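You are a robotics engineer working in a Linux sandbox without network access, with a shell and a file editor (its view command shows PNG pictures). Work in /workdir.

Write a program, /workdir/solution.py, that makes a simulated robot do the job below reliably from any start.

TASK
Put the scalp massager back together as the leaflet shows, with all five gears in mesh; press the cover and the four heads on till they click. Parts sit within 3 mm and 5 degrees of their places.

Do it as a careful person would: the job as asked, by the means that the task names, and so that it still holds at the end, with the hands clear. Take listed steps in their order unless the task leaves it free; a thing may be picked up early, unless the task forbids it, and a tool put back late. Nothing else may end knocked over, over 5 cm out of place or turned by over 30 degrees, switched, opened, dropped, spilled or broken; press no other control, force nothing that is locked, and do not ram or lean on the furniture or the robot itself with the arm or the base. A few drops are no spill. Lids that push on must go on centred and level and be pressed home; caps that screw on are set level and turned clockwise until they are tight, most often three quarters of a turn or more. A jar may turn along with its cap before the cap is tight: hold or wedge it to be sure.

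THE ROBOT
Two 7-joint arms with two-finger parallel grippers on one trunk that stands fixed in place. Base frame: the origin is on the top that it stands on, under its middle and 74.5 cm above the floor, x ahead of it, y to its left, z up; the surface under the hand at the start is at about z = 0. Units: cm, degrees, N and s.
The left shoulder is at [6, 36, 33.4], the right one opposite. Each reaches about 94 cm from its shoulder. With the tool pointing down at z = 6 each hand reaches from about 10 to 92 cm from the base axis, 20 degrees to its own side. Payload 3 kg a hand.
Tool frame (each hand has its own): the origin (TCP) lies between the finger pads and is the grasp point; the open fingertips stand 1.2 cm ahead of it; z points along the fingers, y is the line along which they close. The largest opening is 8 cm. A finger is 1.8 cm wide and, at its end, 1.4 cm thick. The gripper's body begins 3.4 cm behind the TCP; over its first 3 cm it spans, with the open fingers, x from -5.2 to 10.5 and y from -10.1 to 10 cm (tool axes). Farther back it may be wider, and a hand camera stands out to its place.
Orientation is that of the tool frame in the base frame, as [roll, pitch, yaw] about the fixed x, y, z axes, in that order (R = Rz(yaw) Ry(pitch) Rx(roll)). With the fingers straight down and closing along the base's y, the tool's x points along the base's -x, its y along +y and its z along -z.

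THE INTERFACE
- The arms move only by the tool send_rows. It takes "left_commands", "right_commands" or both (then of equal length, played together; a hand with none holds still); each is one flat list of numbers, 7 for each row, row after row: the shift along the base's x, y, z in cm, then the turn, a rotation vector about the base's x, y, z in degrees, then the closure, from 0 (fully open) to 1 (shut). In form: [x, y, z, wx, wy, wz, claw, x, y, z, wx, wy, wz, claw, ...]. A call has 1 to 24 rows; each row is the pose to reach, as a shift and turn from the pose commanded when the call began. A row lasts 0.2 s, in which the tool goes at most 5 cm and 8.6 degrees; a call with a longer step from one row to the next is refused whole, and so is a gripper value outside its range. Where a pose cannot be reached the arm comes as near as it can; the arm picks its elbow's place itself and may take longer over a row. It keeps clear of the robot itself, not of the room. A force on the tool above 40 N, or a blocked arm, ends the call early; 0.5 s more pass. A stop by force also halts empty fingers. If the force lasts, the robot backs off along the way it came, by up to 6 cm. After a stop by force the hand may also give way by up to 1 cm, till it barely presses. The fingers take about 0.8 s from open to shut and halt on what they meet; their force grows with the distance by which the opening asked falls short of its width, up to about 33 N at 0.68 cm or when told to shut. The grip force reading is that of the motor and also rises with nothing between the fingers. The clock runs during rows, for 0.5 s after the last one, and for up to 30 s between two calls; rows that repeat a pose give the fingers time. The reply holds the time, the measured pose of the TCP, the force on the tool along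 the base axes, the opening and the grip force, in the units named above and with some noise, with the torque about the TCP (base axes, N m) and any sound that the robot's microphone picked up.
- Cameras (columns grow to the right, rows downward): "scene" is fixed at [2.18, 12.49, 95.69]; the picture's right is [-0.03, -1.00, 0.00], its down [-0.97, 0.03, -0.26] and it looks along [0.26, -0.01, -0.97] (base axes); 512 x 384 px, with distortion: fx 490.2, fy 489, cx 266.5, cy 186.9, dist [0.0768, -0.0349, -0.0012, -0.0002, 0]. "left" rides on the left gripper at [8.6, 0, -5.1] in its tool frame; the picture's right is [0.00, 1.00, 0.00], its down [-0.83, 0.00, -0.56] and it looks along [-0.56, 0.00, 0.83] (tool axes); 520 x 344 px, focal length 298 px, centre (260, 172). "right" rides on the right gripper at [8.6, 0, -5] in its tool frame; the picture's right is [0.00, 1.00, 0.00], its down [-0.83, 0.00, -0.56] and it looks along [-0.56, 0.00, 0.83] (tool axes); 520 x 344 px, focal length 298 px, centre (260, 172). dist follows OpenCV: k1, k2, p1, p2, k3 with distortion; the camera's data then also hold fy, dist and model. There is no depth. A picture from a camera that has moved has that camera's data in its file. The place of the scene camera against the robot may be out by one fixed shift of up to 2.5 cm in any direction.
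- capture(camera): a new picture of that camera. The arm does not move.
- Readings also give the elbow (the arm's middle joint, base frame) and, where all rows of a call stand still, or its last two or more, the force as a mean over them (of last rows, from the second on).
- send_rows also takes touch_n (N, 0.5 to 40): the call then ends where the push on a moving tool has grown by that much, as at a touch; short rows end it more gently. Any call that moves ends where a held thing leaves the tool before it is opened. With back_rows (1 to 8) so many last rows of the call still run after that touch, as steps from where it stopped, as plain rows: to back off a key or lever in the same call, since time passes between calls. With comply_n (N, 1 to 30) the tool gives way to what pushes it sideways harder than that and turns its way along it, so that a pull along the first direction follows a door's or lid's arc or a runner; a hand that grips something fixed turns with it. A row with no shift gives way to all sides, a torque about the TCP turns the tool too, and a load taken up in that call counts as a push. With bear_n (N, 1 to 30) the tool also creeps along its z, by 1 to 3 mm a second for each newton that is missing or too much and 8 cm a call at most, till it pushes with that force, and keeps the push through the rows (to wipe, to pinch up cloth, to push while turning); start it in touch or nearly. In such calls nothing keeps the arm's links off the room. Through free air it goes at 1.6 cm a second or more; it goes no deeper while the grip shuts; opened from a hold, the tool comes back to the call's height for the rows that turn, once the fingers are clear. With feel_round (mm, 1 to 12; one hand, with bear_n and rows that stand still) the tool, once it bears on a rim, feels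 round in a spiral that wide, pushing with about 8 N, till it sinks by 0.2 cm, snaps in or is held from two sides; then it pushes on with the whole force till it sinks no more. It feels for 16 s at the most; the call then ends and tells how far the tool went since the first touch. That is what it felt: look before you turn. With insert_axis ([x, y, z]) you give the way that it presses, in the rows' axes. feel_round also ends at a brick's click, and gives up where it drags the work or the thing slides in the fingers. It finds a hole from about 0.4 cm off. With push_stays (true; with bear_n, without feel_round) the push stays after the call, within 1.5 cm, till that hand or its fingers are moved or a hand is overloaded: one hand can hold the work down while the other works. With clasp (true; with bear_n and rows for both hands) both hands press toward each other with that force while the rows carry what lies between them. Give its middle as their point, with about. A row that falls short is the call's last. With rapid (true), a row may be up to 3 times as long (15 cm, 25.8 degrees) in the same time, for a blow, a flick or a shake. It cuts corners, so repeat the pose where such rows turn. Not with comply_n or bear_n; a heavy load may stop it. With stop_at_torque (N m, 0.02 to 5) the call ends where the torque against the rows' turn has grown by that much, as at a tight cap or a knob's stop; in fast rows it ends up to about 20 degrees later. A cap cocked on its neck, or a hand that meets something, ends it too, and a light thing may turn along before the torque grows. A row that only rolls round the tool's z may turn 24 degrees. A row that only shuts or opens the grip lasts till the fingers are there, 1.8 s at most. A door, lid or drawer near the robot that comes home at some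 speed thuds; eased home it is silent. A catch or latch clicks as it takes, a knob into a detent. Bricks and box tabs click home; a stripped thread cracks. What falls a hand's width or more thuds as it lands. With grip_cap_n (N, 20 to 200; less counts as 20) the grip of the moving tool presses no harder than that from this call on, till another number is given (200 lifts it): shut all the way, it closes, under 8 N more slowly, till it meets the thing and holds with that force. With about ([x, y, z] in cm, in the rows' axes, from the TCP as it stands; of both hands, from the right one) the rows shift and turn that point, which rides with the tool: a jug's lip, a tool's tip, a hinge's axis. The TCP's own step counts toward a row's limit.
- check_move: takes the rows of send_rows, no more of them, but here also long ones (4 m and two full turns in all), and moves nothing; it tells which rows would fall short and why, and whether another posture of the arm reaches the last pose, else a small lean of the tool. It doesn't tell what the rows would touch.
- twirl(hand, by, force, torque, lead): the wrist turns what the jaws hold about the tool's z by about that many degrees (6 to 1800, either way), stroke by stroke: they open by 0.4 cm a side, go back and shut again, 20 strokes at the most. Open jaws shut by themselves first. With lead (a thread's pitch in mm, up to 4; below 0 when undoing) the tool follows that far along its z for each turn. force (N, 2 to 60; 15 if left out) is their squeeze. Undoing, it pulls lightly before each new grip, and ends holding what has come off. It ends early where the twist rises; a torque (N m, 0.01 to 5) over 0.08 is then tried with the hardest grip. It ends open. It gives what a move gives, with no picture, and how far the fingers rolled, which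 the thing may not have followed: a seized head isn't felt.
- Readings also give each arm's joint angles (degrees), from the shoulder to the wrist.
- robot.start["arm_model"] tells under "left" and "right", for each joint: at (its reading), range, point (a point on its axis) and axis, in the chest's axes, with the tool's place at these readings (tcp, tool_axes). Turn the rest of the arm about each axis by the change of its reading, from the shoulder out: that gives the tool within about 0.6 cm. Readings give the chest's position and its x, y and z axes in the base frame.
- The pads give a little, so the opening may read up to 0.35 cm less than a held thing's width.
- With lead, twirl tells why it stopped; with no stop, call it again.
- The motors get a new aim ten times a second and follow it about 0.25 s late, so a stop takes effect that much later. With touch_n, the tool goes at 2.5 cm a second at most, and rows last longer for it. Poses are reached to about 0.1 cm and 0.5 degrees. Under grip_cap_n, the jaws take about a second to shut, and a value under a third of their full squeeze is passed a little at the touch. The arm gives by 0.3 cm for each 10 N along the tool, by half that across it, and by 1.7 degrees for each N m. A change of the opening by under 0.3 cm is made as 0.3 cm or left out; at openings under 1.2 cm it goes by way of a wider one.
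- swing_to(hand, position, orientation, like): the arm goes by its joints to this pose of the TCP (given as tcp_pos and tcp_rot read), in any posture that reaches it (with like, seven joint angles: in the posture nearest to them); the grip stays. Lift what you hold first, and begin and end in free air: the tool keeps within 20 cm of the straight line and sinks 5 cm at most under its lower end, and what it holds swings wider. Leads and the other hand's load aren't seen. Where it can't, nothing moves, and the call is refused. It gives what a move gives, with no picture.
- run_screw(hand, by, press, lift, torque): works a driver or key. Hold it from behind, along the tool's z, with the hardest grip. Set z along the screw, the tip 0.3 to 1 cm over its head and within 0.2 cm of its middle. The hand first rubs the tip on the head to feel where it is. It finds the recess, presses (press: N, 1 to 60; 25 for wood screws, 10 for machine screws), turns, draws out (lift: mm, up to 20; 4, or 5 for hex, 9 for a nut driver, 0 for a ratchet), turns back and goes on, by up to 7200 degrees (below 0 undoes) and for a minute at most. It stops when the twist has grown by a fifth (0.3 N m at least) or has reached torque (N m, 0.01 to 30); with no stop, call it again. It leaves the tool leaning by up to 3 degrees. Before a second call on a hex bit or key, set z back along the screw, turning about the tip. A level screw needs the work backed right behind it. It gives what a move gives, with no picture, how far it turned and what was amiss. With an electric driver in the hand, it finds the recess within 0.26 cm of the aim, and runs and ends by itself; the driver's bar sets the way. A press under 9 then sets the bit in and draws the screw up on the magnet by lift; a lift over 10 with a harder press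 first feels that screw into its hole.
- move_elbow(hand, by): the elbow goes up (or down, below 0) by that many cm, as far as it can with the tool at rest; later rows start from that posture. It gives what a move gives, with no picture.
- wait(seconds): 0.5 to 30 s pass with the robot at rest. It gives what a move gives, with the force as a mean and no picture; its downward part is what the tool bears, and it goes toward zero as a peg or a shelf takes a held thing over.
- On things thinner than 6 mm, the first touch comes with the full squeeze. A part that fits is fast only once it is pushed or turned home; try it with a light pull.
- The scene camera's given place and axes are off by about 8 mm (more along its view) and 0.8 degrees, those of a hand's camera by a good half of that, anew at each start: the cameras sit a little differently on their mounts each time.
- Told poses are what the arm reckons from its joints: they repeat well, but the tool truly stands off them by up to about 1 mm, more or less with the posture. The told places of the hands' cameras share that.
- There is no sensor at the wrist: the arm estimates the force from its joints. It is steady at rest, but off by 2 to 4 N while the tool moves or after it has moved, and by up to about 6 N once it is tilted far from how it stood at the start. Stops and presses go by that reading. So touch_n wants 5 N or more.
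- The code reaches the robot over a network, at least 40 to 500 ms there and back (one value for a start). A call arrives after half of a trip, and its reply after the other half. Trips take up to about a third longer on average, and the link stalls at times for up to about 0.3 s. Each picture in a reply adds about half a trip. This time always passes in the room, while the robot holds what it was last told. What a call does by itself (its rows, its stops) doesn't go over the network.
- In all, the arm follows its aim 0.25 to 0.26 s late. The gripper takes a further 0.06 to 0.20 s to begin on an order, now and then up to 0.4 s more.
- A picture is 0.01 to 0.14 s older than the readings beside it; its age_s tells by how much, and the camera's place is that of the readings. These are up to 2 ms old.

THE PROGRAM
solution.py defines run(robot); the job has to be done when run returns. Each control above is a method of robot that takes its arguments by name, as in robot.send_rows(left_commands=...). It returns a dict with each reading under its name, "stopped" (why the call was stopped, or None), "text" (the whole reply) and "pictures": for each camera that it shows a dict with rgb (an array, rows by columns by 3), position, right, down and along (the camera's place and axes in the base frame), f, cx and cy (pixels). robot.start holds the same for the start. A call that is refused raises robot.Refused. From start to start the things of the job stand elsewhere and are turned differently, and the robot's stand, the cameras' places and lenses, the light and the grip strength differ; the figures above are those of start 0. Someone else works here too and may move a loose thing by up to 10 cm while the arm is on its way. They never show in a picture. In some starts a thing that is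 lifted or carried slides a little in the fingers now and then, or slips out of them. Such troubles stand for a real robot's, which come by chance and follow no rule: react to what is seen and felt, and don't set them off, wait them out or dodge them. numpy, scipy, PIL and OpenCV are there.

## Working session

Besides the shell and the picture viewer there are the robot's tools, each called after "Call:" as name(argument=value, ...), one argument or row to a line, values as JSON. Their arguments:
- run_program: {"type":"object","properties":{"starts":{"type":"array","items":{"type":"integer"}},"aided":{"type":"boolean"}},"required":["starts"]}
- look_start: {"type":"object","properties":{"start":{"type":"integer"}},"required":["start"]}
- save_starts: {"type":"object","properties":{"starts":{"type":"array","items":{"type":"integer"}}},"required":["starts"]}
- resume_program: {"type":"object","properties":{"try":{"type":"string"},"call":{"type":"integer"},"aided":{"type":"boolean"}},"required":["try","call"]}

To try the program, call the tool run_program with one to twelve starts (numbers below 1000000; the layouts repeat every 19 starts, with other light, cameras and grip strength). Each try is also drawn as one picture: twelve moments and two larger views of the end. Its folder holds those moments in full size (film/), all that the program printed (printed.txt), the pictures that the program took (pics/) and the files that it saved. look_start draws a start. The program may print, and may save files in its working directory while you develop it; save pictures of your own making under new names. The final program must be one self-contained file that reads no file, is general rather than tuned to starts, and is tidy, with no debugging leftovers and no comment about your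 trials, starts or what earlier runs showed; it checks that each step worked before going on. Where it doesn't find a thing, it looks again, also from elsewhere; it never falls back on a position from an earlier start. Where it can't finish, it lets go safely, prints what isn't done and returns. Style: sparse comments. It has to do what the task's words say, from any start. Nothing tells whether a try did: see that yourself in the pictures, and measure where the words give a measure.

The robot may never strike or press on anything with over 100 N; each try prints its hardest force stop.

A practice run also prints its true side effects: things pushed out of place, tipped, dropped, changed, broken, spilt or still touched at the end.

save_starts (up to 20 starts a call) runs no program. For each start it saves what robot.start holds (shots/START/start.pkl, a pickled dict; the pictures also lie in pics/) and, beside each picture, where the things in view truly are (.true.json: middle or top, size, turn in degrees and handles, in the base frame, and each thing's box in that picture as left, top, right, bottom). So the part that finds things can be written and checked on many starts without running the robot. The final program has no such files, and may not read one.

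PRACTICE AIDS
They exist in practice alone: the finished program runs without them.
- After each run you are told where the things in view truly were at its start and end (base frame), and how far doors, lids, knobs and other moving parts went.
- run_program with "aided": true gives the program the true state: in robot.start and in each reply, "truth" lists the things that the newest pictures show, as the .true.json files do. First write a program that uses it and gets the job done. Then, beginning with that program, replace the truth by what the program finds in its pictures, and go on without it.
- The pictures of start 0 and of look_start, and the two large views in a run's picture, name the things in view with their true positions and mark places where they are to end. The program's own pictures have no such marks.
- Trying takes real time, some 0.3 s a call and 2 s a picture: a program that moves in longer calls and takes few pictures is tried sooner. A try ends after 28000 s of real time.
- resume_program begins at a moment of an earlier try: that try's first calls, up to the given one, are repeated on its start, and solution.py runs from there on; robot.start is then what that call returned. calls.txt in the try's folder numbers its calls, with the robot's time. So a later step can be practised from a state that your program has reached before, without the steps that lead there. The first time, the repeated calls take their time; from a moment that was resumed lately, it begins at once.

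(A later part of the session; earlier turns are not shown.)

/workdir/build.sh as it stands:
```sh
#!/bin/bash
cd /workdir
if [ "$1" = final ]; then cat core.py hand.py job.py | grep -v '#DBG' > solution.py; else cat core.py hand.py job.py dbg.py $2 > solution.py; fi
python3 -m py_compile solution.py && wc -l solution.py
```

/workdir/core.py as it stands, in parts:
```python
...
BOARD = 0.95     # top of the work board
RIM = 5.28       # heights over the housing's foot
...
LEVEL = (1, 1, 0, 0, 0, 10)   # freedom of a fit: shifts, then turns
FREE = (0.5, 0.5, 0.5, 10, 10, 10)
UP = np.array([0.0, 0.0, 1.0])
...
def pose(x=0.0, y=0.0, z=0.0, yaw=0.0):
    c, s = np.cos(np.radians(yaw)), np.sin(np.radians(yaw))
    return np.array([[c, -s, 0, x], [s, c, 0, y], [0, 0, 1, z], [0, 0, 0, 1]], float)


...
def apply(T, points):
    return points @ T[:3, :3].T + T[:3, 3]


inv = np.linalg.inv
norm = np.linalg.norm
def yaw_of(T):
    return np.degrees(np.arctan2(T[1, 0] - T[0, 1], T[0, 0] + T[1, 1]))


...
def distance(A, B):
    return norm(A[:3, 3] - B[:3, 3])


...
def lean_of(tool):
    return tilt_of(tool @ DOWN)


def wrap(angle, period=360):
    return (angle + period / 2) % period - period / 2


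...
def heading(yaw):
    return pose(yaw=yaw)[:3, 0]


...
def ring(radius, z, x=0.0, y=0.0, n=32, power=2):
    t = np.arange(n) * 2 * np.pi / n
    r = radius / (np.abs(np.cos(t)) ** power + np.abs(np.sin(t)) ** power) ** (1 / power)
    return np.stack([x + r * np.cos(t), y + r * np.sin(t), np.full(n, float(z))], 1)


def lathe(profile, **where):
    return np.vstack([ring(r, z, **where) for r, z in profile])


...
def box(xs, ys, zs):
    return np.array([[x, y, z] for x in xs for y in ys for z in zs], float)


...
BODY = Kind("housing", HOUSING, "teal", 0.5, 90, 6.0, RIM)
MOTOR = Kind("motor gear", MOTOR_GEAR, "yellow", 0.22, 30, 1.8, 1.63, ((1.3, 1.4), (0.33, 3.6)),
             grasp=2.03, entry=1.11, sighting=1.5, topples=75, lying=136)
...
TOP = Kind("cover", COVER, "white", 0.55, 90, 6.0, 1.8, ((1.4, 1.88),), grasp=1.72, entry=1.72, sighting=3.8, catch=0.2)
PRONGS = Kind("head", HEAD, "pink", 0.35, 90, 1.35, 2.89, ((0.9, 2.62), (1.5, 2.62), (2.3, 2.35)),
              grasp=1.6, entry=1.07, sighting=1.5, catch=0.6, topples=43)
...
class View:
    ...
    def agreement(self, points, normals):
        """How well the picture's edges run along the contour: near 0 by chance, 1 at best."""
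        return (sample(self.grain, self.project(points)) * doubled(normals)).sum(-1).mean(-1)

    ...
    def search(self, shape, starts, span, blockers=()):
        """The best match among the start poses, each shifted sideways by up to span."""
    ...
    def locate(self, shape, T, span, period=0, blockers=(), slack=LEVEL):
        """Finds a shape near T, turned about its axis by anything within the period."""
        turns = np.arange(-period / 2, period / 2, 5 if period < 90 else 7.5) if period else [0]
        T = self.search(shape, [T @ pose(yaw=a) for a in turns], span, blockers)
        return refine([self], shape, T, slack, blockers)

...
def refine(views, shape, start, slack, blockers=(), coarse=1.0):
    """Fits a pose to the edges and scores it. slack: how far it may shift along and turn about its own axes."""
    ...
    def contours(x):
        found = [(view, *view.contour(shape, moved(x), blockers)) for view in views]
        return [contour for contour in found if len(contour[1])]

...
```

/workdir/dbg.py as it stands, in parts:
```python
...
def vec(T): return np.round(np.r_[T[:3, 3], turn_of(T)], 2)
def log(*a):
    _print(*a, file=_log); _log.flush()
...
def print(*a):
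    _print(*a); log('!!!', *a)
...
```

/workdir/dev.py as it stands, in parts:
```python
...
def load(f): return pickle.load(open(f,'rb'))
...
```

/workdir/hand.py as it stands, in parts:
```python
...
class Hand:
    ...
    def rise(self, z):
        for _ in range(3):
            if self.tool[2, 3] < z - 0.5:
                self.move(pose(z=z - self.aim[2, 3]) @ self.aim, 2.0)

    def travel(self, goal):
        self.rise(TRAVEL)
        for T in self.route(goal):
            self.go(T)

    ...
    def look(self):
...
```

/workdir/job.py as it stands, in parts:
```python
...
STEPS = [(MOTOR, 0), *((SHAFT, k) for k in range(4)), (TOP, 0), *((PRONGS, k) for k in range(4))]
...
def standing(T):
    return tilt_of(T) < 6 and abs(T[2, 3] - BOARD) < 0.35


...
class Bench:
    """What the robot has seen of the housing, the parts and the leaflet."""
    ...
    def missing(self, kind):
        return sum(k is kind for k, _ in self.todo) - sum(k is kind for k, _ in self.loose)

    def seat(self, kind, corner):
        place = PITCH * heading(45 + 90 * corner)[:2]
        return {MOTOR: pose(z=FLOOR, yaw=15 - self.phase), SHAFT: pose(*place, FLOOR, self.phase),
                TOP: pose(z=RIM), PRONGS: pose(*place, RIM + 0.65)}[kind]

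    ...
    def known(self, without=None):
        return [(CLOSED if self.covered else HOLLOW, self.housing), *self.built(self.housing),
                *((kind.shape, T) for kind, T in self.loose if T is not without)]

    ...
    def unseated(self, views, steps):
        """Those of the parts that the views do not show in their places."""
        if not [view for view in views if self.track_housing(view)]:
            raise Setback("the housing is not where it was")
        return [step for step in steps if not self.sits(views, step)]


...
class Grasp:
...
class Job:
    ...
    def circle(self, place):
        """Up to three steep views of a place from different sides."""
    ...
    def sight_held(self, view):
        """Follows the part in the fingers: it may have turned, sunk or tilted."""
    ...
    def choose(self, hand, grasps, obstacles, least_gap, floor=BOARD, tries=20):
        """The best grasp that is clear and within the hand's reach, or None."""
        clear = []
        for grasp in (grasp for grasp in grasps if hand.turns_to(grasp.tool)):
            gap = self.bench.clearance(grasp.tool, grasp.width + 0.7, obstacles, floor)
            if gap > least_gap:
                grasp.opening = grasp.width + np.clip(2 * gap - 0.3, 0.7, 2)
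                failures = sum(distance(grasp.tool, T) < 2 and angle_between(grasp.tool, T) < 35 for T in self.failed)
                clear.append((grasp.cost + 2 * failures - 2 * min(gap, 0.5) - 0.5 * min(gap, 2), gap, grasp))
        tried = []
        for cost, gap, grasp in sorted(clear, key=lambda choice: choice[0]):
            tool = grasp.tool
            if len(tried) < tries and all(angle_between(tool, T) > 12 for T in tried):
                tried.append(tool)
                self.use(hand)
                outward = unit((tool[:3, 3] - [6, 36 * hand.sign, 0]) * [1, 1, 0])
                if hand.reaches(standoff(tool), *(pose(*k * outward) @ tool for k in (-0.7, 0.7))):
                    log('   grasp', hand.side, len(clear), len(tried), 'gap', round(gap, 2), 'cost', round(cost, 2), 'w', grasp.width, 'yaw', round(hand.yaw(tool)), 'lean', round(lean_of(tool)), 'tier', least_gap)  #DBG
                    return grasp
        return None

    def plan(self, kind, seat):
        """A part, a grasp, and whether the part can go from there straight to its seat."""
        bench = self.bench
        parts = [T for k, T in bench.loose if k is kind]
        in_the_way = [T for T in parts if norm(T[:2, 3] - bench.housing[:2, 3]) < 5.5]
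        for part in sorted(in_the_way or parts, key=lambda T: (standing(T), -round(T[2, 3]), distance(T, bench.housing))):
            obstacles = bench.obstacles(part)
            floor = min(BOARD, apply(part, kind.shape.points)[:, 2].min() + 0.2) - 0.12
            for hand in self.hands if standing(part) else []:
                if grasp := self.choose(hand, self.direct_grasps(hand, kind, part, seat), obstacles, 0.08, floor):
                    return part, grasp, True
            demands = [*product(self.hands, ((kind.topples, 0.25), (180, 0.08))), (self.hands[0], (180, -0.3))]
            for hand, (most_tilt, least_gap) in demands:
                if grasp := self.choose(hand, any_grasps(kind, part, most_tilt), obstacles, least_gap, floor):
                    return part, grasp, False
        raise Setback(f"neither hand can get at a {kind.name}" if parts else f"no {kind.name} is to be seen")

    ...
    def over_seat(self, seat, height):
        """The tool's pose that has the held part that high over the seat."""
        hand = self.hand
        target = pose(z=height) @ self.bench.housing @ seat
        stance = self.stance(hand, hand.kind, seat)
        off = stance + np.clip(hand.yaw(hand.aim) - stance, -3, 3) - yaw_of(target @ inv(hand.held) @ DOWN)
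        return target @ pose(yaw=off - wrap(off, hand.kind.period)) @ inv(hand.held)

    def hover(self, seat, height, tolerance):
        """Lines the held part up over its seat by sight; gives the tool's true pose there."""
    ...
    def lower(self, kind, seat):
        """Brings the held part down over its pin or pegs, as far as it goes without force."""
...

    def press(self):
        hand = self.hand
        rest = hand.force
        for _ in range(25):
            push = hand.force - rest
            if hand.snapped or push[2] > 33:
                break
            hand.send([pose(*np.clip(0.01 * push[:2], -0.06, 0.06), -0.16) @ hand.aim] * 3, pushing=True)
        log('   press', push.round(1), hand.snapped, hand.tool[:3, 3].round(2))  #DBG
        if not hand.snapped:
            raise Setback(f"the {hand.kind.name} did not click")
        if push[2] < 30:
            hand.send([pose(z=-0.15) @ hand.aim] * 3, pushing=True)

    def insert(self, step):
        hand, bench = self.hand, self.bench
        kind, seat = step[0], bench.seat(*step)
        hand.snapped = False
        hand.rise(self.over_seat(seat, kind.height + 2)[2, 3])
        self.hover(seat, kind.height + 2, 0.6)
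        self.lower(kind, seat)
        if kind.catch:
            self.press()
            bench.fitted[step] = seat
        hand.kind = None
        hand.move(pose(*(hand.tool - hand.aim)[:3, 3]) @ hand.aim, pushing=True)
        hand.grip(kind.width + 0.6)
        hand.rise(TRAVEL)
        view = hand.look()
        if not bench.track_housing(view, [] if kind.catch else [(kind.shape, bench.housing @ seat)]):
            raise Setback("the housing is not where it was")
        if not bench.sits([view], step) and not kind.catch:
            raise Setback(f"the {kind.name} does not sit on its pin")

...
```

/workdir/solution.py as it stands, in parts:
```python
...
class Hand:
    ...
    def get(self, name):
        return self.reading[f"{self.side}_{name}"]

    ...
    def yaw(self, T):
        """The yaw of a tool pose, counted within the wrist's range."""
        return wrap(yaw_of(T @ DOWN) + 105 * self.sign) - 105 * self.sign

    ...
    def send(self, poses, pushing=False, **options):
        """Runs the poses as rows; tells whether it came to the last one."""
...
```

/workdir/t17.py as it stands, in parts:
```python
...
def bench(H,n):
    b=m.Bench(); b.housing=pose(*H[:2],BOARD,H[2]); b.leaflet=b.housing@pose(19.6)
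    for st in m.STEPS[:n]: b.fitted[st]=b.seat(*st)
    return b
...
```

```bash
cd /workdir && python3 - <<'E'
s=open('job.py').read()
s=s.replace('''    def press(self):
        hand = self.hand
''','''    def square_on(self, seat):
        """Whether the held part is still turned as its seat is."""
        hand = self.hand
        view = hand.look()
        self.sight_held(view)
        log('   square', vec(inv(self.bench.housing @ seat) @ view.tool @ hand.held))  #DBG
        return abs(wrap(yaw_of(inv(self.bench.housing @ seat) @ view.tool @ hand.held), hand.kind.period)) < 3

    def press(self):
        hand = self.hand
''')
s=s.replace('''        hand.rise(self.over_seat(seat, kind.height + 2)[2, 3])
        self.hover(seat, kind.height + 2, 0.6)
        self.lower(kind, seat)
        if kind.catch:
''','''        for _ in range(3):
            hand.rise(self.over_seat(seat, kind.height + 2)[2, 3])
            self.hover(seat, kind.height + 2, 0.6)
            self.lower(kind, seat)
            if kind is not PRONGS or hand.snapped or self.square_on(seat):
                break
        if kind.catch:
''')
open('job.py','w').write(s)
E
cat > x.py <<'E'
def run(robot):
    job = Job.__new__(Job)
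    h = job.hand = Hand(robot, "right"); job.hands = [h]; b = job.bench = Bench(); job.failed = []
    r = pickle.load(open('/workdir/runs/031_start34/142_hover.pkl', 'rb'))
    h.correction, h.held, h.kind, h.closure = r['C'], r['held'], PRONGS, 1.0
    b.housing = pose(32.04, 14.87, .95, .2); b.leaflet = pose(51.3, 14.77, .95, .3)
    b.fitted = {s: b.seat(*s) for s in STEPS[:-1]}
    job.insert(STEPS[-1])
    print(b.unseated(job.circle(b.housing), STEPS[5:]))
E
./build.sh dev x.py; sed -n 275,583p core.py
```

```text
1422 solution.py


def told_pose(picture):
    T = pose(*picture["position"])
    T[:3, :3] = Rotation.from_matrix(np.array([picture[k] for k in ("right", "down", "along")]).T).as_matrix()
    return T


class View:
    """One picture with its camera; finds known shapes in it by their edges."""

    def __init__(self, picture, correction=np.eye(4)):
        self.rgb = np.ascontiguousarray(picture["rgb"], np.uint8)
        self.told = told_pose(picture)
        self.correct(correction)
        self.focal = np.array([picture["f"], picture.get("fy") or picture["f"]])
        self.centre = np.array([picture["cx"], picture["cy"]]) - 0.5
        dist = picture.get("dist")
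        self.dist = None if dist is None else np.array(dist, float)
        self.blockers = []
        self.light = cv2.GaussianBlur((self.rgb.astype(np.float32) / 255) ** 2.2, (0, 0), 0.7)
        level = cv2.GaussianBlur(self.light, (0, 0), 2.5)
        level = level + level.mean(2, keepdims=True) + 0.03
        gx, gy = (cv2.Sobel(self.light, -1, *d, ksize=1) / level for d in ((1, 0), (0, 1)))
        tensor = np.dstack([(gx * gx - gy * gy).sum(2), (2 * gx * gy).sum(2), (gx * gx + gy * gy).sum(2)])
        tensor = cv2.GaussianBlur(tensor, (0, 0), 0.7)
        self.grain = tensor[..., :2] / (tensor[..., 2:] + 0.005 + 2 * np.median(tensor[..., 2]))

    def correct(self, correction):
        self.camera = self.told @ correction
        self.eye = self.camera[:3, 3]

    def project(self, points):
        q = (points - self.eye) @ self.camera[:3, :3]
        xy = q[..., :2] / np.maximum(q[..., 2:], 0.1)
        if self.dist is not None:
            r2 = np.minimum((xy * xy).sum(-1, keepdims=True), 1.0)
            xy = xy * (1 + r2 * (self.dist[0] + r2 * (self.dist[1] + r2 * self.dist[4])))
        return xy * self.focal + self.centre

    def inside(self, uv, margin=4):
        return ((uv >= margin) & (uv < np.array(self.rgb.shape[1::-1]) - margin)).all(-1)

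    def hidden(self, points, blockers=()):
        hidden = np.zeros(len(points), bool)
        for shape, T in [*self.blockers, *blockers]:
            hidden |= shape.hides(apply(inv(T), points), apply(inv(T), self.eye), 0.08)
        return hidden

    def shows(self, shape, T, blockers):
        return self.hidden(apply(T, shape.points), blockers).mean() < 0.6

    def pixel(self, point):
        """Size of a pixel at that point."""
        return max((point - self.eye) @ self.camera[:3, 2], 1.0) / self.focal[0]

    def normals(self, points, tangents):
        along = self.project(points + 0.01 * tangents) - self.project(points)
        length = norm(along, axis=1)
        return along[:, ::-1] * [1, -1] / (length[:, None] + 1e-12), length > 0.3 * np.median(length)

    def contour(self, shape, T, blockers=(), spacing=2.0):
        """Visible contour points and their normals in the picture; none if too little shows."""
        points, tangents = shape.contour(apply(inv(T), self.eye), spacing * self.pixel(T[:3, 3]))
        points = apply(T, points)
        normals, clear = self.normals(points, tangents @ T[:3, :3].T)
        seen = self.inside(self.project(points)) & ~self.hidden(points, blockers)
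        keep = seen & clear & (seen.sum() > max(20, 0.15 * len(seen)))
        return points[keep], normals[keep]

    def agreement(self, points, normals):
        """How well the picture's edges run along the contour: near 0 by chance, 1 at best."""
        return (sample(self.grain, self.project(points)) * doubled(normals)).sum(-1).mean(-1)

    def all_round(self, points, normals):
        """The agreement that holds in every direction: a straight edge of something else gives none."""
        terms = np.insert(doubled(normals), 0, 1, axis=1)
        matches = (sample(self.grain, self.project(points[None]))[0] * terms[:, 1:]).sum(1)
        level, *bias = np.linalg.solve(terms.T @ terms / len(terms) + np.diag([0, 0.02, 0.02]), matches @ terms / len(terms))
        return level - 0.5 * norm(bias)

    def search(self, shape, starts, span, blockers=()):
        """The best match among the start poses, each shifted sideways by up to span."""
        best, found = -1.0, starts[0]
        step = max(1.5 * self.pixel(found[:3, 3]), span / 24)
        ticks = np.arange(-int(span / step), int(span / step) + 1) * step
        shifts = box(ticks, ticks, [0])
        for T in starts:
            points, normals = self.contour(shape, T, blockers)
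            if len(points):
                few = slice(None, None, 1 + len(points) // 200)
                scores = self.agreement(points[few] + shifts[:, None], normals[few])
                if scores.max() > best:
                    best, found = scores.max(), pose(*shifts[scores.argmax()]) @ T
        return found

    def fresh_grain(self, known, blur):
        """The picture's edges without the outlines of known things."""
        fresh = np.ones(self.rgb.shape[:2], np.float32)
        for shape, T in known:
            points, _ = self.contour(shape, T, [other for other in known if other[1] is not T], 1.0)
            u, v = self.project(points).round().astype(int).T
            fresh[v, u] = 0
        return cv2.GaussianBlur(self.grain * cv2.erode(fresh, np.ones((2, 2)))[..., None], (0, 0), blur)

    def sweep(self, kind, point, span, known):
        """Rough matches, in any attitude, for a part with its middle within span of the point."""
        step = max(1.0, kind.radius / self.pixel(point) / 26)
        cell = step * self.pixel(point)
        size = fft.next_fast_len(int(2 * (span + 1.4 * kind.radius) / cell) + 8)
        ticks = np.arange(size) - size // 2
        grid, centre = np.dstack(np.meshgrid(ticks, ticks)), self.project(point)
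        patch = centre + step * grid
        tint, levels = self.tint(kind)
        allowed = (sample(tint, patch) > levels[0]) & (np.abs(grid).max(2) * cell <= span)
        for T in (T for shape, T in known if shape is kind.shape):
            allowed &= norm(patch - self.project(apply(T, kind.height / 2 * UP)), axis=2) * self.pixel(T[:3, 3]) > 0.8
        if allowed.sum() < 30:
            return []
        spectrum = fft.fft2(sample(self.fresh_grain(known, 0.8 * step), patch).view(np.complex64)[..., 0])
        ray = unit(point - self.eye)
        rolls = [rigid(point, roll * ray) @ pose(*-point) for roll in range(0, 360, 12)]
        places, matches = patch[allowed], []
        for pitch, spin in product(range(6, 180, 12), range(0, kind.period, 15)):
            T = pose(*point) @ swing(UP, -ray) @ pitched(pitch) @ pose(z=-kind.height / 2, yaw=spin)
            local, tangents = kind.shape.contour(apply(inv(T), self.eye), 2 * cell)
            for R in rolls @ T:
                points = apply(R, local)
                normals, _ = self.normals(points, tangents @ R[:3, :3].T)
                u, v = ((self.project(points) - centre) / step).round().astype(int).T % size
                stencil = np.zeros((size, size), np.complex64)
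                stencil[v, u] = (normals @ [1, 1j]) ** 2 / np.sqrt(len(points))
                scores = fft.ifft2(spectrum * fft.fft2(stencil).conj()).real[allowed]
                matches.append((scores.max(), places[scores.argmax()], R))
        matches.sort(key=lambda match: -match[0])
        return [(score, swing(ray, self.ground(uv, 0) - self.eye, self.eye) @ R) for score, uv, R in matches[:30]]

    def edges(self, points, normals, reach):
        """For each point, the nearby edge along its normal and that edge's weight."""
        offsets = np.arange(-reach - 1, reach + 1.01, 0.5)
        uv = self.project(points)
        line = uv[:, None] + offsets[:, None] * normals[:, None]
        aside = (normals[:, ::-1] * [0.8, -0.8])[:, None]
        profile = sum(sample(self.light, line + k * aside, cv2.INTER_CUBIC) for k in (-1, 0, 1)) / 3
        level = profile.mean(1, keepdims=True)
        slope = norm((profile[:, 2:] - profile[:, :-2]) / (level + level.mean(2, keepdims=True) + 0.03), axis=2)
        a, b, c = slope[:, :-2], slope[:, 1:-1], slope[:, 2:]
        offsets = offsets[2:-2]
        peak = (b >= a) & (b > c)
        pick = np.arange(len(uv)), (peak * b * np.exp(-(offsets / reach) ** 2)).argmax(1)
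        a, b, c = a[pick], b[pick], c[pick]
        offset = offsets[pick[1]] + 0.25 * np.clip((a - c) / (a - 2 * b + c - 1e-9), -1, 1)
        return uv + offset[:, None] * normals, peak[pick] * b ** 2 / (b ** 2 + 0.06 ** 2)

    def locate(self, shape, T, span, period=0, blockers=(), slack=LEVEL):
        """Finds a shape near T, turned about its axis by anything within the period."""
        turns = np.arange(-period / 2, period / 2, 5 if period < 90 else 7.5) if period else [0]
        T = self.search(shape, [T @ pose(yaw=a) for a in turns], span, blockers)
        return refine([self], shape, T, slack, blockers)

    def ground(self, uv, z):
        ray = self.camera[:3, :3] @ np.append((uv - self.centre) / self.focal, 1)
        return self.eye + ray * (z - self.eye[2]) / min(ray[2], -0.05)

    def tint(self, kind):
        """How much each pixel has of the kind's colour, and a range of levels at which to cut that."""
        rgb = cv2.GaussianBlur(self.rgb.astype(np.float32), (0, 0), 1.2)
        h, w = rgb.shape[:2]
        r, g, b = cv2.split(rgb / np.median(rgb[h // 6:-h // 6, w // 6:-w // 6], axis=(0, 1)).astype(np.float32))
        if kind.colour == "white":
            return np.minimum(np.minimum(r, g), b), np.geomspace(0.55, 2.5, 27)
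        excess = {"teal": np.minimum(g, b) - r, "yellow": np.minimum(r, g) - b, "pink": r - g - np.maximum(g - b, 0)}
        return excess[kind.colour] / (r + g + b + 0.25), np.arange(0.05, 0.36, 0.025)

    def blobs(self, kind, z):
        """Places where a patch of about the kind's colour and size lies at that height."""
        tint, levels = self.tint(kind)
        found = []
        for level in levels:
            _, _, boxes, _ = cv2.connectedComponentsWithStats((tint > level).astype(np.uint8))
            for left, top, w, h, area in boxes[1:][boxes[1:, 4] > 60]:
                point = self.ground(np.array([left + w / 2, top + h / 2]), z + kind.height / 2)
                size = np.array([w, h]) * self.pixel(point) / (2 * kind.radius)
                if 0.6 < size.max() < 1.7 and size.min() > 0.3 and area > 0.15 * w * h:
                    found.append(point[:2])
        places = []
        while found:
            near = norm(np.array(found)[:, None] - found, axis=2) < 0.6 * kind.radius
            group = near[near.sum(1).argmax()]
            if group.sum() > 1:
                places.append(np.median(np.array(found)[group], axis=0))
            found = [p for p, taken in zip(found, group) if not taken]
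        return places

    def white_wall(self, frame, blockers):
        """Where, going along the frame's x, the surface ends at something white: the leaflet's foot."""
        ahead = np.arange(7, 40, 0.25)
        points = apply(frame, box(ahead, np.linspace(-14, 14, 29), [0]))
        white = sample(self.rgb, self.project(points)[None])[0].min(1)
        white = np.ma.masked_array(white, self.hidden(points, blockers)).reshape(len(ahead), -1)
        level = np.log(np.ma.median(white, axis=1).filled(255) + 20)
        rise = level[4:] - level[:-4]
        return frame @ pose(ahead[np.argmax(rise > min(0.15, 0.8 * rise.max())) + 3])


def refine(views, shape, start, slack, blockers=(), coarse=1.0):
    """Fits a pose to the edges and scores it. slack: how far it may shift along and turn about its own axes."""
    slack = np.maximum(slack, 1e-4)

    def moved(x):
        return start @ rigid(x[:3], x[3:])

    def contours(x):
        found = [(view, *view.contour(shape, moved(x), blockers)) for view in views]
        return [contour for contour in found if len(contour[1])]

    def misfit(x):
        return np.concatenate([((view.project(apply(moved(x), local)) - targets) * normals).sum(1)
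                               for view, local, normals, targets, _ in seen])

    x = np.zeros(6)
    for reach in (3.5 * coarse, 2.5 * coarse, 1.5 * coarse, 1.5):
        seen = [(view, apply(inv(moved(x)), points), normals, *view.edges(points, normals, reach))
                for view, points, normals in contours(x)]
        if not seen:
            return start, 0.0
        weights = np.concatenate([contour[-1] for contour in seen])
        slopes = (np.stack([misfit(x + d) for d in 1e-3 * np.eye(6)], 1) - misfit(x)[:, None]) / 1e-3
        for _ in range(4):
            r = misfit(x)
            w = 0.5 * weights / (1 + (r / (0.3 * reach)) ** 2)
            x = x - np.linalg.solve(slopes.T * w @ slopes + np.diag(slack ** -2.0), slopes.T @ (w * r) + x / slack ** 2)
    scores = np.array([(view.agreement(points[None], normals)[0], len(points)) for view, points, normals in contours(x)])
    return moved(x), float(np.average(scores[:, 0], weights=scores[:, 1])) if len(scores) else 0.0


def resolve(view, views, kind, T, blockers):
    """Takes a rough match in one view to the pose that suits all views; gives that, its score and its weight."""
    shape = kind.shape
    if kind.radius > 3:
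        T, _ = refine([view], shape, T, FREE, blockers, coarse=4)
    T, _ = view.locate(shape, T, 0.2, min(kind.period, 30), blockers, FREE)
    shifts = np.arange(-2.5, 2.5, 0.06)[:, None] * unit(T[:3, 3] - view.eye)
    support = np.zeros(len(shifts))
    for other in views:
        points, normals = other.contour(shape, T, blockers)
        if other is not view and len(points):
            support += other.agreement(points + shifts[:, None], normals) * len(points)
    T = pose(*shifts[support.argmax()]) @ T
    for _ in range(2):
        T, _ = refine(views, shape, T, FREE, blockers)
    contours = [(v, *v.contour(shape, T, blockers)) for v in views]
    shown = sum(len(points) for _, points, _ in contours)
    whole = sum(len(shape.contour(apply(inv(T), v.eye), 2 * v.pixel(T[:3, 3]))[0]) for v in views)
    score = sum(v.all_round(points, normals) * len(points) for v, points, normals in contours if len(points))
    score /= max(shown, whole / 2.2, 1)
    return T, score, score * np.sqrt(shown)


def find_stray(views, kind, tiles, seats, known):
    """A part that lies anyhow in one of the tiles (middle, span) or on a seat, or None. The first known thing is the housing."""
    def possible(T):
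        points = apply(T, np.vstack(kind.shape.clouds))
        cores = apply(T, np.array([solid.middle for solid in kind.shape.solids if solid.radius > 0.6]))
        ceiling = 10 if norm(T[:2, 3] - known[0][1][:2, 3]) < 7 + kind.radius else BOARD + 0.5
        return -0.4 < points[:, 2].min() < ceiling and all(
            shape.gap(apply(inv(P), points)) > -0.35 and shape.gap(apply(inv(P), cores)) > 0 for shape, P in known)

    def best(count):
        return list(islice((r for r in sorted(results, key=lambda r: -r[2]) if possible(r[0])), count))

    results = []
    for view in views:
        rough = [match for point, span in tiles if view.inside(view.project(point))
                 for match in view.sweep(kind, point, span, known)]
        taken = []
        for _, T in sorted(rough, key=lambda match: -match[0]):
            if len(taken) < 10 and all(distance(T, P) > 0.8 or T[:3, 2] @ P[:3, 2] < 0.93 for P in taken):
                taken.append(T)
        results += [resolve(view, views, kind, T, known) for T in taken + seats]
    overturned = pose(z=kind.shape.clouds[0][:, 2].max()) @ DOWN
    for count, change in ((4, pose()), (2, overturned), (2, pose())):
        results += [resolve(view, views, kind, T @ change, known) for T, *_ in best(count) for view in views]
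    log('   stray', kind.name, [(vec(T), round(tilt_of(T)), round(score, 2)) for T, score, _ in best(1)], [(round(r[1], 2), round(r[2])) for r in best(12)[::4]])  #DBG
    return next((T for T, score, _ in best(1) if score > kind.match), None)


def calibrate(views, shape, housing):
    """The camera's true place on the hand, from views of the housing from several sides."""
    x = np.array([0, 0, 0, 0, 0, 0, housing[0, 3], housing[1, 3], yaw_of(housing)], float)
    seen = []
    for view, T in views:
        points, normals = view.contour(shape, T, spacing=4)
        seen.append((view, apply(inv(T), points), normals, *view.edges(points, normals, 2.0)))

    def misfit(x):
        rows = [x[:6] / 0.5]
        for view, local, normals, targets, weights in seen:
            view.correct(rigid(x[:3], x[3:6]))
            uv = view.project(apply(pose(x[6], x[7], housing[2, 3], x[8]), local))
            rows.append(weights * ((uv - targets) * normals).sum(1))
        return np.concatenate(rows)

    for scale in (5.0, 0.5):
        result = least_squares(misfit, x, loss="soft_l1", f_scale=scale)
        x = result.x
    return rigid(x[:3], x[3:6]), pose(x[6], x[7], housing[2, 3], x[8]), np.percentile(np.abs(result.fun), 70)
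```

Call:
resume_program(
  try="031_start34",
  call=678,
)

```text
start 34: the program ran to its end; ended at 1063 s after 30 calls; force stops 0; side effects: none; picture: runs/033_start34/film.png
truly, at the start (base frame, cm): scalp massager middle [31.8, 14.8, 3.6], turned -90.0 degrees; motor gear middle [25.8, 26.2, 1.7], turned -83.0 degrees; shaft gear middle [33.8, 27.3, 2.7], turned -90.0 degrees; shaft gear middle [33.8, 34.8, 2.7], turned -79.0 degrees; shaft gear middle [41.3, 27.3, 2.7], turned -68.0 degrees; shaft gear middle [41.3, 34.8, 2.7], turned -57.0 degrees; gear cover middle [42.4, -1.2, 1.8], turned -86.0 degrees; massage head middle [24.9, 2.2, 2.3], turned -90.0 degrees; massage head middle [24.9, -4.8, 2.3], turned -70.0 degrees; massage head middle [31.9, 2.3, 2.3], turned -50.0 degrees; massage head middle [31.9, -4.7, 2.3], turned -30.0 degrees; leaflet middle [60.7, 14.9, 14.2], turned -90.0 degrees; work board middle [44.3, 14.8, 0.5], turned -90.0 degrees
truly, at the end (base frame, cm): scalp massager middle [32.1, 15.0, 3.6], turned -90.0 degrees; shaft gear middle [29.7, 17.3, 6.3], turned -33.0 degrees; shaft gear middle [34.4, 12.7, 6.3], turned -57.0 degrees; gear cover middle [32.1, 15.0, 7.2], turned -90.0 degrees; massage head middle [29.7, 17.3, 8.4], turned 180.0 degrees; massage head middle [34.4, 12.7, 8.4], turned -90.0 degrees; massage head middle [34.3, 17.3, 8.4], turned -90.0 degrees; massage head middle [29.8, 12.7, 8.4], turned 91.0 degrees; work board middle [44.3, 14.8, 0.5], turned -90.0 degrees; leaflet middle [60.7, 14.9, 14.2], turned -90.0 degrees
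[]
```

```bash
cd /workdir && cat runs/033_start34/log.txt; python3 - <<'E'
import glob,re,numpy as np
# torque data absent; show where the fingers' width changed during presses
for f in sorted(glob.glob('runs/02[4-9]*/log.txt')+glob.glob('runs/03[01]*/log.txt')):
    L=[l.strip() for l in open(f)]
    for i,l in enumerate(L):
        if l.startswith('inspect') and 'head' in l and 'insert' in L[i-2]:
            v=[float(x) for x in re.search(r'\[(.*)\]',l).group(1).split()]
            if abs(v[5])>1.8: print(f,*L[i-9:i+1],sep='\n   ')
E
```

```text
  [1 hover t=1018.7]
   held [  -0.03    0.06   -1.57    0.     -0.   -134.53] 0.73 w 2.51
   housing [32.05 14.88  0.95  0.    0.    0.43] 0.89
   hover 4.9 off [-0.11 -0.06  0.02  0.08  0.18 -0.49] gap 0.7
  [2 hover t=1021.1]
   held [  -0.06    0.06   -1.57    0.     -0.   -117.08] 0.68 w 2.48
   housing [32.16 14.85  0.95  0.    0.    0.08] 0.72
   hover 1.5 off [-0.08 -0.01  0.01  0.07  0.29 17.77] gap 0.33
  [3 hover t=1023.8]
   held [  -0.06    0.06   -1.57    0.     -0.   -117.09] 0.62 w 2.48
   housing [32.1  14.89  0.95  0.    0.    0.13] 0.76
   hover 1.5 off [ 0.14 -0.02 -0.01  0.04  0.31  0.  ] gap 0.32
   down 0.99
   down 0.64
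  [4 square_on t=1034.6]
   held [  -0.04    0.06   -1.57    0.     -0.   -117.17] 0.65 w 2.48
   square [-0.01 -0.06  0.63  0.04  0.31 -0.06]
   > right 1041.8 at [34.42 12.66  8.6 ] for [34.43 12.55  8.29] w 2.48 ['heard: snap']
   press [1.2 0.8 6.1] True [34.42 12.66  8.6 ]
  [5 insert t=1047.4]
   housing [32.05 14.9   0.95  0.    0.    0.63] 0.83
   inspect [-0.01 -0.05  0.11  0.05  0.21 -0.51] 0.66 head 3
  [6 circle t=1053.2]
  [7 circle t=1057.8]
  [8 circle t=1062.4]
   housing [31.97 14.97  0.95  0.    0.    0.57] 0.9
   housing [32.03 14.9   0.95  0.    0.    0.13] 0.88
   housing [32.03 14.97  0.95  0.    0.    0.23] 0.85
   inspect [-0.01 -0.01  0.08 -0.24  0.41  0.12] 0.88 cover 0
   inspect [-0.03  0.01 -0.04 -0.41  0.21 -0.29] 0.61 head 0
   inspect [-0.07 -0.02 -0.02  0.09  0.25 -0.47] 0.58 head 1
   inspect [-0.01 -0.05 -0.04 -0.25  0.48  0.94] 0.55 head 2
   inspect [-0.01 -0.01 -0.04  0.1   0.45  0.15] 0.6 head 3
!!! []
runs/024_start4/log.txt
   held [ -0.06   0.1   -1.64  -0.    -0.   -44.34] 0.64 w 2.52
   housing [30.6  14.98  0.95  0.   -0.   11.48] 0.68
   hover 1.5 off [ 0.15 -0.01  0.    0.23  0.06  0.37] gap 0.77
   down 1.1
   down 0.69
   > right 645.6 at [28.77 12.33  8.72] for [28.75 12.24  8.42] w 2.52 ['heard: snap']
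   press [-0.1  0.7  6.2] True [28.77 12.33  8.72]
   [102 insert t=650.8]
   housing [30.6  14.99  0.95  0.   -0.   10.58] 0.78
   inspect [-0.14  0.1   0.06 -1.   -0.39 -5.  ] 0.66 head 2
runs/024_start7/log.txt
   [108 hover t=753.1]
   held [ -0.01  -0.07  -1.59  -0.    -0.   -49.  ] 0.63 w 2.52
   housing [32.7  14.87  0.95  0.    0.    5.13] 0.81
   hover 1.5 off [ 0.    0.01 -0.08  0.02  0.38 -0.32] gap 0.72
   down 0.65
   > right 765.1 at [34.79 17.46  8.56] for [34.78 17.36  8.21] w 2.52 ['heard: snap']
   press [ 0.6 -1.4  7.4] True [34.79 17.46  8.56]
   [109 insert t=770.8]
   housing [32.7  14.99  0.95  0.    0.    5.21] 0.77
   inspect [ 0.01 -0.12  0.09 -1.45 -0.55  3.06] 0.72 head 0
runs/029_start28/log.txt
   held [  0.1   -0.04  -1.56  -0.    -0.   -46.54] 0.55 w 2.52
   housing [31.47 15.34  0.95  0.   -0.    6.05] 0.66
   hover 1.5 off [ 0.14  0.01 -0.01 -0.08 -0.18 -1.14] gap 0.69
   down 0.84
   down 0.55
   > right 354.0 at [29.44 12.82  8.54] for [29.41 12.76  8.18] w 2.52 ['heard: snap']
   press [-0.1  0.4  6.9] True [29.44 12.82  8.54]
   [65 insert t=359.2]
   housing [31.55 15.39  0.95  0.   -0.    5.92] 0.75
   inspect [ 0.03 -0.06  0.09 -1.3  -1.24  2.08] 0.63 head 2
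runs/029_start29/log.txt
   held [ -0.07   0.02  -1.56   0.    -0.   -46.42] 0.62 w 2.52
   housing [32.48 14.78  0.95  0.    0.    3.64] 0.73
   hover 1.5 off [-0.04  0.04  0.07 -0.29  0.1  -1.27] gap 0.69
   down 1.11
   down 0.64
   > right 375.8 at [30.35 12.44  8.56] for [30.28 12.35  8.26] w 2.52 ['heard: snap']
   press [0.2 1.6 7.5] True [30.35 12.44  8.56]
   [69 insert t=381.0]
   housing [32.56 14.84  0.95  0.    0.    2.09] 0.78
   inspect [ 0.02 -0.02  0.06 -0.66  0.57  1.94] 0.62 head 2
runs/031_start34/log.txt
   held [  -0.1    -0.07   -1.57    0.     -0.   -134.36] 0.65 w 2.51
   housing [32.04 14.87  0.95  0.    0.    0.2 ] 0.77
   hover 1.5 off [-0.04 -0.05 -0.01 -0.22  0.3   0.22] gap 0.7
   down 1.05
   down 0.71
   > right 1036.4 at [34.4  12.65  8.62] for [34.39 12.6   8.34] w 2.48 ['heard: snap']
   press [0.2 0.  6.6] True [34.4  12.65  8.62]
   [143 insert t=1042.0]
   housing [32.03 14.92  0.95  0.    0.    0.72] 0.84
   inspect [-0.03 -0.02  0.06 -0.28  0.29 19.34] 0.71 head 3
```

```bash
cd /workdir && cp core.py core_v26.py && cp hand.py hand_v26.py && cp job.py job_v26.py && ./build.sh final && (python3 -m pyflakes solution.py 2>&1 | head); awk 'length>125{print FILENAME": "FNR": "length}' solution.py; grep -n "log\|DBG\|open(\|pickle\|truth" solution.py; python3 - <<'E'
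import ast,re,collections
src=open('/workdir/solution.py').read(); t=ast.parse(src)
names=[n.name for n in ast.walk(t) if isinstance(n,(ast.FunctionDef,ast.ClassDef))]+[x.id for n in t.body if isinstance(n,ast.Assign) for x in n.targets if isinstance(x,ast.Name)]
for n in names:
    if len(re.findall(r'\b'+n+r'\b',src))<2: print('unused',n)
for f in ast.walk(t):
    if isinstance(f,ast.FunctionDef):
        st={n.id for n in ast.walk(f) if isinstance(n,ast.Name) and isinstance(n.ctx,ast.Store)}|{a.arg for a in f.args.args}
        ld={n.id for n in ast.walk(f) if isinstance(n,ast.Name) and isinstance(n.ctx,ast.Load)}
        u=st-ld-{'_','self'}
        if u: print(f.name,u)
E
sed -n 316,324p job.py
```

```text
1369 solution.py
python3.13: No module named pyflakes
solution.py: 224: 126
solution.py: 535: 129
solution.py: 774: 132
solution.py: 817: 132
solution.py: 823: 144
solution.py: 1059: 135
solution.py: 1073: 130
solution.py: 1084: 127
solution.py: 1147: 130
solution.py: 1250: 134
475:        level = np.log(np.ma.median(white, axis=1).filled(255) + 20)
884:def wide_open(kind, held, width):
912:            tilts = (tilt_of(tool @ held) for tool in releases(kind, held, wide_open(kind, held, way.width)))
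1205:        opening = wide_open(hand.kind, hand.held, hand.width)
choose {'cost'}
        if not found:
            raise Setback("no housing is to be seen")
        in_doubt = bench.missing(bench.wanted) or (bench.fitted and not bench.wanted.catch)
        views = self.circle(bench.housing) if in_doubt else []
        if views and not bench.wanted.catch:
            self.check_gears(views)
        self.search(bench.wanted, views, odd)

    def check_gears(self, views):
```

```bash
cd /workdir && for f in core.py hand.py job.py; do grep -n "" $f | grep -v '#DBG' | awk -v f=$f -F: '{l=$0; sub(/^[0-9]+:/,"",l); if (length(l)>120) print f":"$1": "l}'; done
```

```text
core.py:213: SIDES = np.vstack([ring(r, z, n=96, power=4) for r, z in ((5, 2), (5.1, 3), (5.15, 4), (5.2, 5.2), (4.7, RIM), (4.7, 4.4))])
core.py:224:     root = np.vstack([box([-0.9, 0.9], [half + 0.5, half + 1.4], [-0.8]), box([-1.1, 1.1], [half + 1.2, half + 2.8], [-3.4])])
core.py:353:         level, *bias = np.linalg.solve(terms.T @ terms / len(terms) + np.diag([0, 0.02, 0.02]), matches @ terms / len(terms))
core.py:507:     scores = np.array([(view.agreement(points[None], normals)[0], len(points)) for view, points, normals in contours(x)])
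core.py:535:     """A part that lies anyhow in one of the tiles (middle, span) or on a seat, or None. The first known thing is the housing."""
job.py:54:         return [(step[0].shape, housing @ seat) for step, seat in self.fitted.items() if step not in (without, (TOP, 0))]
job.py:62:         return np.vstack([apply(self.housing, np.vstack(fixed)), *(apply(T, shape.points) for shape, T in self.known(without)[1:])])
job.py:107:             finds = [view.locate(kind.shape, pose(*place, BOARD), 1 + 0.3 * kind.radius, kind.period, blockers) for place in places]
job.py:111:                 if any(distance(T, P) < radius for P, radius in [(self.housing, 6), *((P, 2.4) for _, P in self.loose)]):
job.py:113:                 if score > kind.match + 0.1 * (len(views) > 1) and self.missing(kind) and all(distance(T, P) > radius for P, radius in doubted):
job.py:127:             heights = [RIM + 0.3 * kind.radius + 1.3 * self.covered] * bool(out - span < 4) + [1.4] * bool(out + span > 6.5)
job.py:144:         T, score = refine(views, kind.shape, max(finds, key=lambda find: find[1])[0], (0.5, 0.5, 0.3, 3, 3, 10), blockers)
job.py:216:                 yield Grasp(tool, way.width, way.cost + 0.005 * lean_of(tool) + np.interp(tilt, (25, 65, 180), (0, 1, 2.2)))
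job.py:328:         out = bench.unseated(views, were_in + [step for step in bench.todo if bench.missing(step[0]) and not step[0].catch])
job.py:354:         for depths, slack, doubt in (([0], LEVEL, 0), ([-0.15, -0.4, -0.7], (0.5, 0.5, 0.5, 0, 0, 10), 0.05), ([0, -0.3], FREE, 0.12)):
job.py:369:         across = 0 if kind is TOP else 135 if kind is MOTOR else -hand.sign * np.degrees(np.arctan2(seat[1, 3], seat[0, 3])) % 180
job.py:380:                 yield Grasp(tool, kind.width, mismatch * (0.3 if kind is TOP else 0.05) + 0.002 * abs(hand.yaw(tool) - stance))
job.py:408:         for part in sorted(in_the_way or parts, key=lambda T: (standing(T), -round(T[2, 3]), distance(T, bench.housing))):
job.py:446:         if not grasp.width - (0.37 if direct else 0.8) < hand.width < grasp.width + (0.15 if direct else 0.5) or hand.width < 0.3:
job.py:465:         room = np.min([norm(spots - T[:2, 3], axis=1) - k.radius for k, T in [(BODY, bench.housing), *bench.loose]], axis=0)
job.py:551:         hand.send([pose(*radius * np.sin(np.pi * t) * heading(900 * t)[:2], -0.3) @ hand.aim @ pose(yaw=twist * np.sin(4 * np.pi * t))
```

```bash
cd /workdir && python3 - <<'E'
def rep(f, pairs):
    s=open(f).read()
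    for a,b in pairs:
        assert s.count(a)==1,(f,a,s.count(a))
        s=s.replace(a,b)
    open(f,'w').write(s)
rep('core.py',[
('''SIDES = np.vstack([ring(r, z, n=96, power=4) for r, z in ((5, 2), (5.1, 3), (5.15, 4), (5.2, 5.2), (4.7, RIM), (4.7, 4.4))])''',
 '''SIDES = lathe([(5, 2), (5.1, 3), (5.15, 4), (5.2, 5.2), (4.7, RIM), (4.7, 4.4)], n=96, power=4)'''),
('''[-0.8]), box([-1.1, 1.1], [half + 1.2, half + 2.8], [-3.4])])''','''[-0.8]),
                      box([-1.1, 1.1], [half + 1.2, half + 2.8], [-3.4])])'''),
('''        level, *bias = np.linalg.solve(terms.T @ terms / len(terms) + np.diag([0, 0.02, 0.02]), matches @ terms / len(terms))''',
 '''        moments = terms.T @ terms / len(terms) + np.diag([0, 0.02, 0.02])
        level, *bias = np.linalg.solve(moments, matches @ terms / len(terms))'''),
('''    scores = np.array([(view.agreement(points[None], normals)[0], len(points)) for view, points, normals in contours(x)])''',
 '''    scores = np.array([(view.agreement(points[None], normals)[0], len(points))
                       for view, points, normals in contours(x)])'''),
('''    """A part that lies anyhow in one of the tiles (middle, span) or on a seat, or None. The first known thing is the housing."""''',
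 '''    """A part that lies anyhow in a tile (middle, span) or on a seat, or None. The housing is the first known thing."""'''),
])
rep('job.py',[
('''        return [(step[0].shape, housing @ seat) for step, seat in self.fitted.items() if step not in (without, (TOP, 0))]''',
 '''        return [(step[0].shape, housing @ seat) for step, seat in self.fitted.items()
                if step not in (without, (TOP, 0))]'''),
('''        return np.vstack([apply(self.housing, np.vstack(fixed)), *(apply(T, shape.points) for shape, T in self.known(without)[1:])])''',
 '''        parts = [apply(T, shape.points) for shape, T in self.known(without)[1:]]
        return np.vstack([apply(self.housing, np.vstack(fixed)), *parts])'''),
('''            finds = [view.locate(kind.shape, pose(*place, BOARD), 1 + 0.3 * kind.radius, kind.period, blockers) for place in places]''',
 '''            finds = [view.locate(kind.shape, pose(*place, BOARD), 1 + 0.3 * kind.radius, kind.period, blockers)
                     for place in places]'''),
('''                if any(distance(T, P) < radius for P, radius in [(self.housing, 6), *((P, 2.4) for _, P in self.loose)]):
                    continue
                if score > kind.match + 0.1 * (len(views) > 1) and self.missing(kind) and all(distance(T, P) > radius for P, radius in doubted):''',
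 '''                if distance(T, self.housing) < 6 or any(distance(T, P) < 2.4 for _, P in self.loose):
                    continue
                sure = score > kind.match + 0.1 * (len(views) > 1) and all(distance(T, P) > r for P, r in doubted)
                if sure and self.missing(kind):'''),
('''            heights = [RIM + 0.3 * kind.radius + 1.3 * self.covered] * bool(out - span < 4) + [1.4] * bool(out + span > 6.5)
            tiles += [(apply(self.housing, point + z * UP), span) for z in heights]''',
 '''            levels = ((RIM + 0.3 * kind.radius + 1.3 * self.covered, out - span < 4), (1.4, out + span > 6.5))
            tiles += [(apply(self.housing, point + z * UP), span) for z, possible in levels if possible]'''),
('''        T, score = refine(views, kind.shape, max(finds, key=lambda find: find[1])[0], (0.5, 0.5, 0.3, 3, 3, 10), blockers)''',
 '''        T, _ = max(finds, key=lambda find: find[1])
        T, score = refine(views, kind.shape, T, (0.5, 0.5, 0.3, 3, 3, 10), blockers)'''),
('''                yield Grasp(tool, way.width, way.cost + 0.005 * lean_of(tool) + np.interp(tilt, (25, 65, 180), (0, 1, 2.2)))''',
 '''                cost = way.cost + 0.005 * lean_of(tool) + np.interp(tilt, (25, 65, 180), (0, 1, 2.2))
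                yield Grasp(tool, way.width, cost)'''),
('''        out = bench.unseated(views, were_in + [step for step in bench.todo if bench.missing(step[0]) and not step[0].catch])
        return [bench.fitted.pop(step) for step in out if step in were_in]''',
 '''        lost = [step for step in bench.todo if bench.missing(step[0]) and not step[0].catch]
        return [bench.fitted.pop(step) for step in bench.unseated(views, were_in + lost) if step in were_in]'''),
('''        for depths, slack, doubt in (([0], LEVEL, 0), ([-0.15, -0.4, -0.7], (0.5, 0.5, 0.5, 0, 0, 10), 0.05), ([0, -0.3], FREE, 0.12)):''',
 '''        turned, tilted = ([0], LEVEL, 0), ([0, -0.3], FREE, 0.12)
        sunk = ([-0.15, -0.4, -0.7], (0.5, 0.5, 0.5, 0, 0, 10), 0.05)
        for depths, slack, doubt in (turned, sunk, tilted):'''),
('''        across = 0 if kind is TOP else 135 if kind is MOTOR else -hand.sign * np.degrees(np.arctan2(seat[1, 3], seat[0, 3])) % 180
''','''        bearing = np.degrees(np.arctan2(seat[1, 3], seat[0, 3]))
        across = {TOP: 0, MOTOR: 135}.get(kind, -hand.sign * bearing % 180)
'''),
('''                yield Grasp(tool, kind.width, mismatch * (0.3 if kind is TOP else 0.05) + 0.002 * abs(hand.yaw(tool) - stance))''',
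 '''                cost = mismatch * (0.3 if kind is TOP else 0.05) + 0.002 * abs(hand.yaw(tool) - stance)
                yield Grasp(tool, kind.width, cost)'''),
('''        in_the_way = [T for T in parts if norm(T[:2, 3] - bench.housing[:2, 3]) < 5.5]
        for part in sorted(in_the_way or parts, key=lambda T: (standing(T), -round(T[2, 3]), distance(T, bench.housing))):''',
 '''        parts.sort(key=lambda T: (standing(T), -round(T[2, 3]), distance(T, bench.housing)))
        in_the_way = [T for T in parts if norm(T[:2, 3] - bench.housing[:2, 3]) < 5.5]
        for part in in_the_way or parts:'''),
('''        if not grasp.width - (0.37 if direct else 0.8) < hand.width < grasp.width + (0.15 if direct else 0.5) or hand.width < 0.3:''',
 '''        under, over = (0.37, 0.15) if direct else (0.8, 0.5)
        if not max(grasp.width - under, 0.3) < hand.width < grasp.width + over:'''),
('''        room = np.min([norm(spots - T[:2, 3], axis=1) - k.radius for k, T in [(BODY, bench.housing), *bench.loose]], axis=0)''',
 '''        things = [(BODY, bench.housing), *bench.loose]
        room = np.min([norm(spots - T[:2, 3], axis=1) - k.radius for k, T in things], axis=0)'''),
('''        hand.send([pose(*radius * np.sin(np.pi * t) * heading(900 * t)[:2], -0.3) @ hand.aim @ pose(yaw=twist * np.sin(4 * np.pi * t))
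                   for t in np.linspace(0, 1, 22)], pushing=True)''',
 '''        hand.send([pose(*radius * np.sin(np.pi * t) * heading(900 * t)[:2], -0.3)
                   @ hand.aim @ pose(yaw=twist * np.sin(4 * np.pi * t)) for t in np.linspace(0, 1, 22)], pushing=True)'''),
('''clear.append((grasp.cost + 2 * failures - 2 * min(gap, 0.5) - 0.5 * min(gap, 2), gap, grasp))''','''clear.append((grasp.cost + 2 * failures - 2 * min(gap, 0.5) - 0.5 * min(gap, 2), grasp))'''),
('''        for cost, gap, grasp in sorted(clear, key=lambda choice: choice[0]):''','''        for _, grasp in sorted(clear, key=lambda choice: choice[0]):'''),
(''' 'gap', round(gap, 2), 'cost', round(cost, 2), 'w', grasp.width''',''' 'cost', round(_, 2), 'w', grasp.width'''),
])
E
./build.sh final; awk 'length>120{print FILENAME": "FNR": "length}' solution.py; sed -n 575,592p solution.py; sed -n 706,722p solution.py; tail -n 5 solution.py
```

```text
1385 solution.py
            view.correct(rigid(x[:3], x[3:6]))
            uv = view.project(apply(pose(x[6], x[7], housing[2, 3], x[8]), local))
            rows.append(weights * ((uv - targets) * normals).sum(1))
        return np.concatenate(rows)

    for scale in (5.0, 0.5):
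        result = least_squares(misfit, x, loss="soft_l1", f_scale=scale)
        x = result.x
    return rigid(x[:3], x[3:6]), pose(x[6], x[7], housing[2, 3], x[8]), np.percentile(np.abs(result.fun), 70)


# ---------------------------------------------------------------- arms

class Setback(Exception):
    """A step that went wrong and may be tried again."""


class Hand:
        self.send([self.aim] * 3, pushing=True)

    def look(self):
        picture = self.robot.capture(camera=self.side)["pictures"][self.side]
        view = View(picture, np.eye(4) if self.correction is None else self.correction)
        view.tool = view.told @ inv(self.mount)
        view.blockers = [(Shape(fingers(self.width)), view.tool)]
        return view


# ---------------------------------------------------------------- what is where

STEPS = [(MOTOR, 0), *((SHAFT, k) for k in range(4)), (TOP, 0), *((PRONGS, k) for k in range(4))]
LOOKOUTS = [(22, 15, 0), (25, 27, 10), (25, 2, -10), (34, 15, 0)]


def standing(T):
    job = Job(robot)
    job.clear_the_view()
    job.assemble()
    undone = job.finish()
    print("Not in place: " + ", ".join(kind.name for kind, _ in undone) if undone else "The massager is assembled.")
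```

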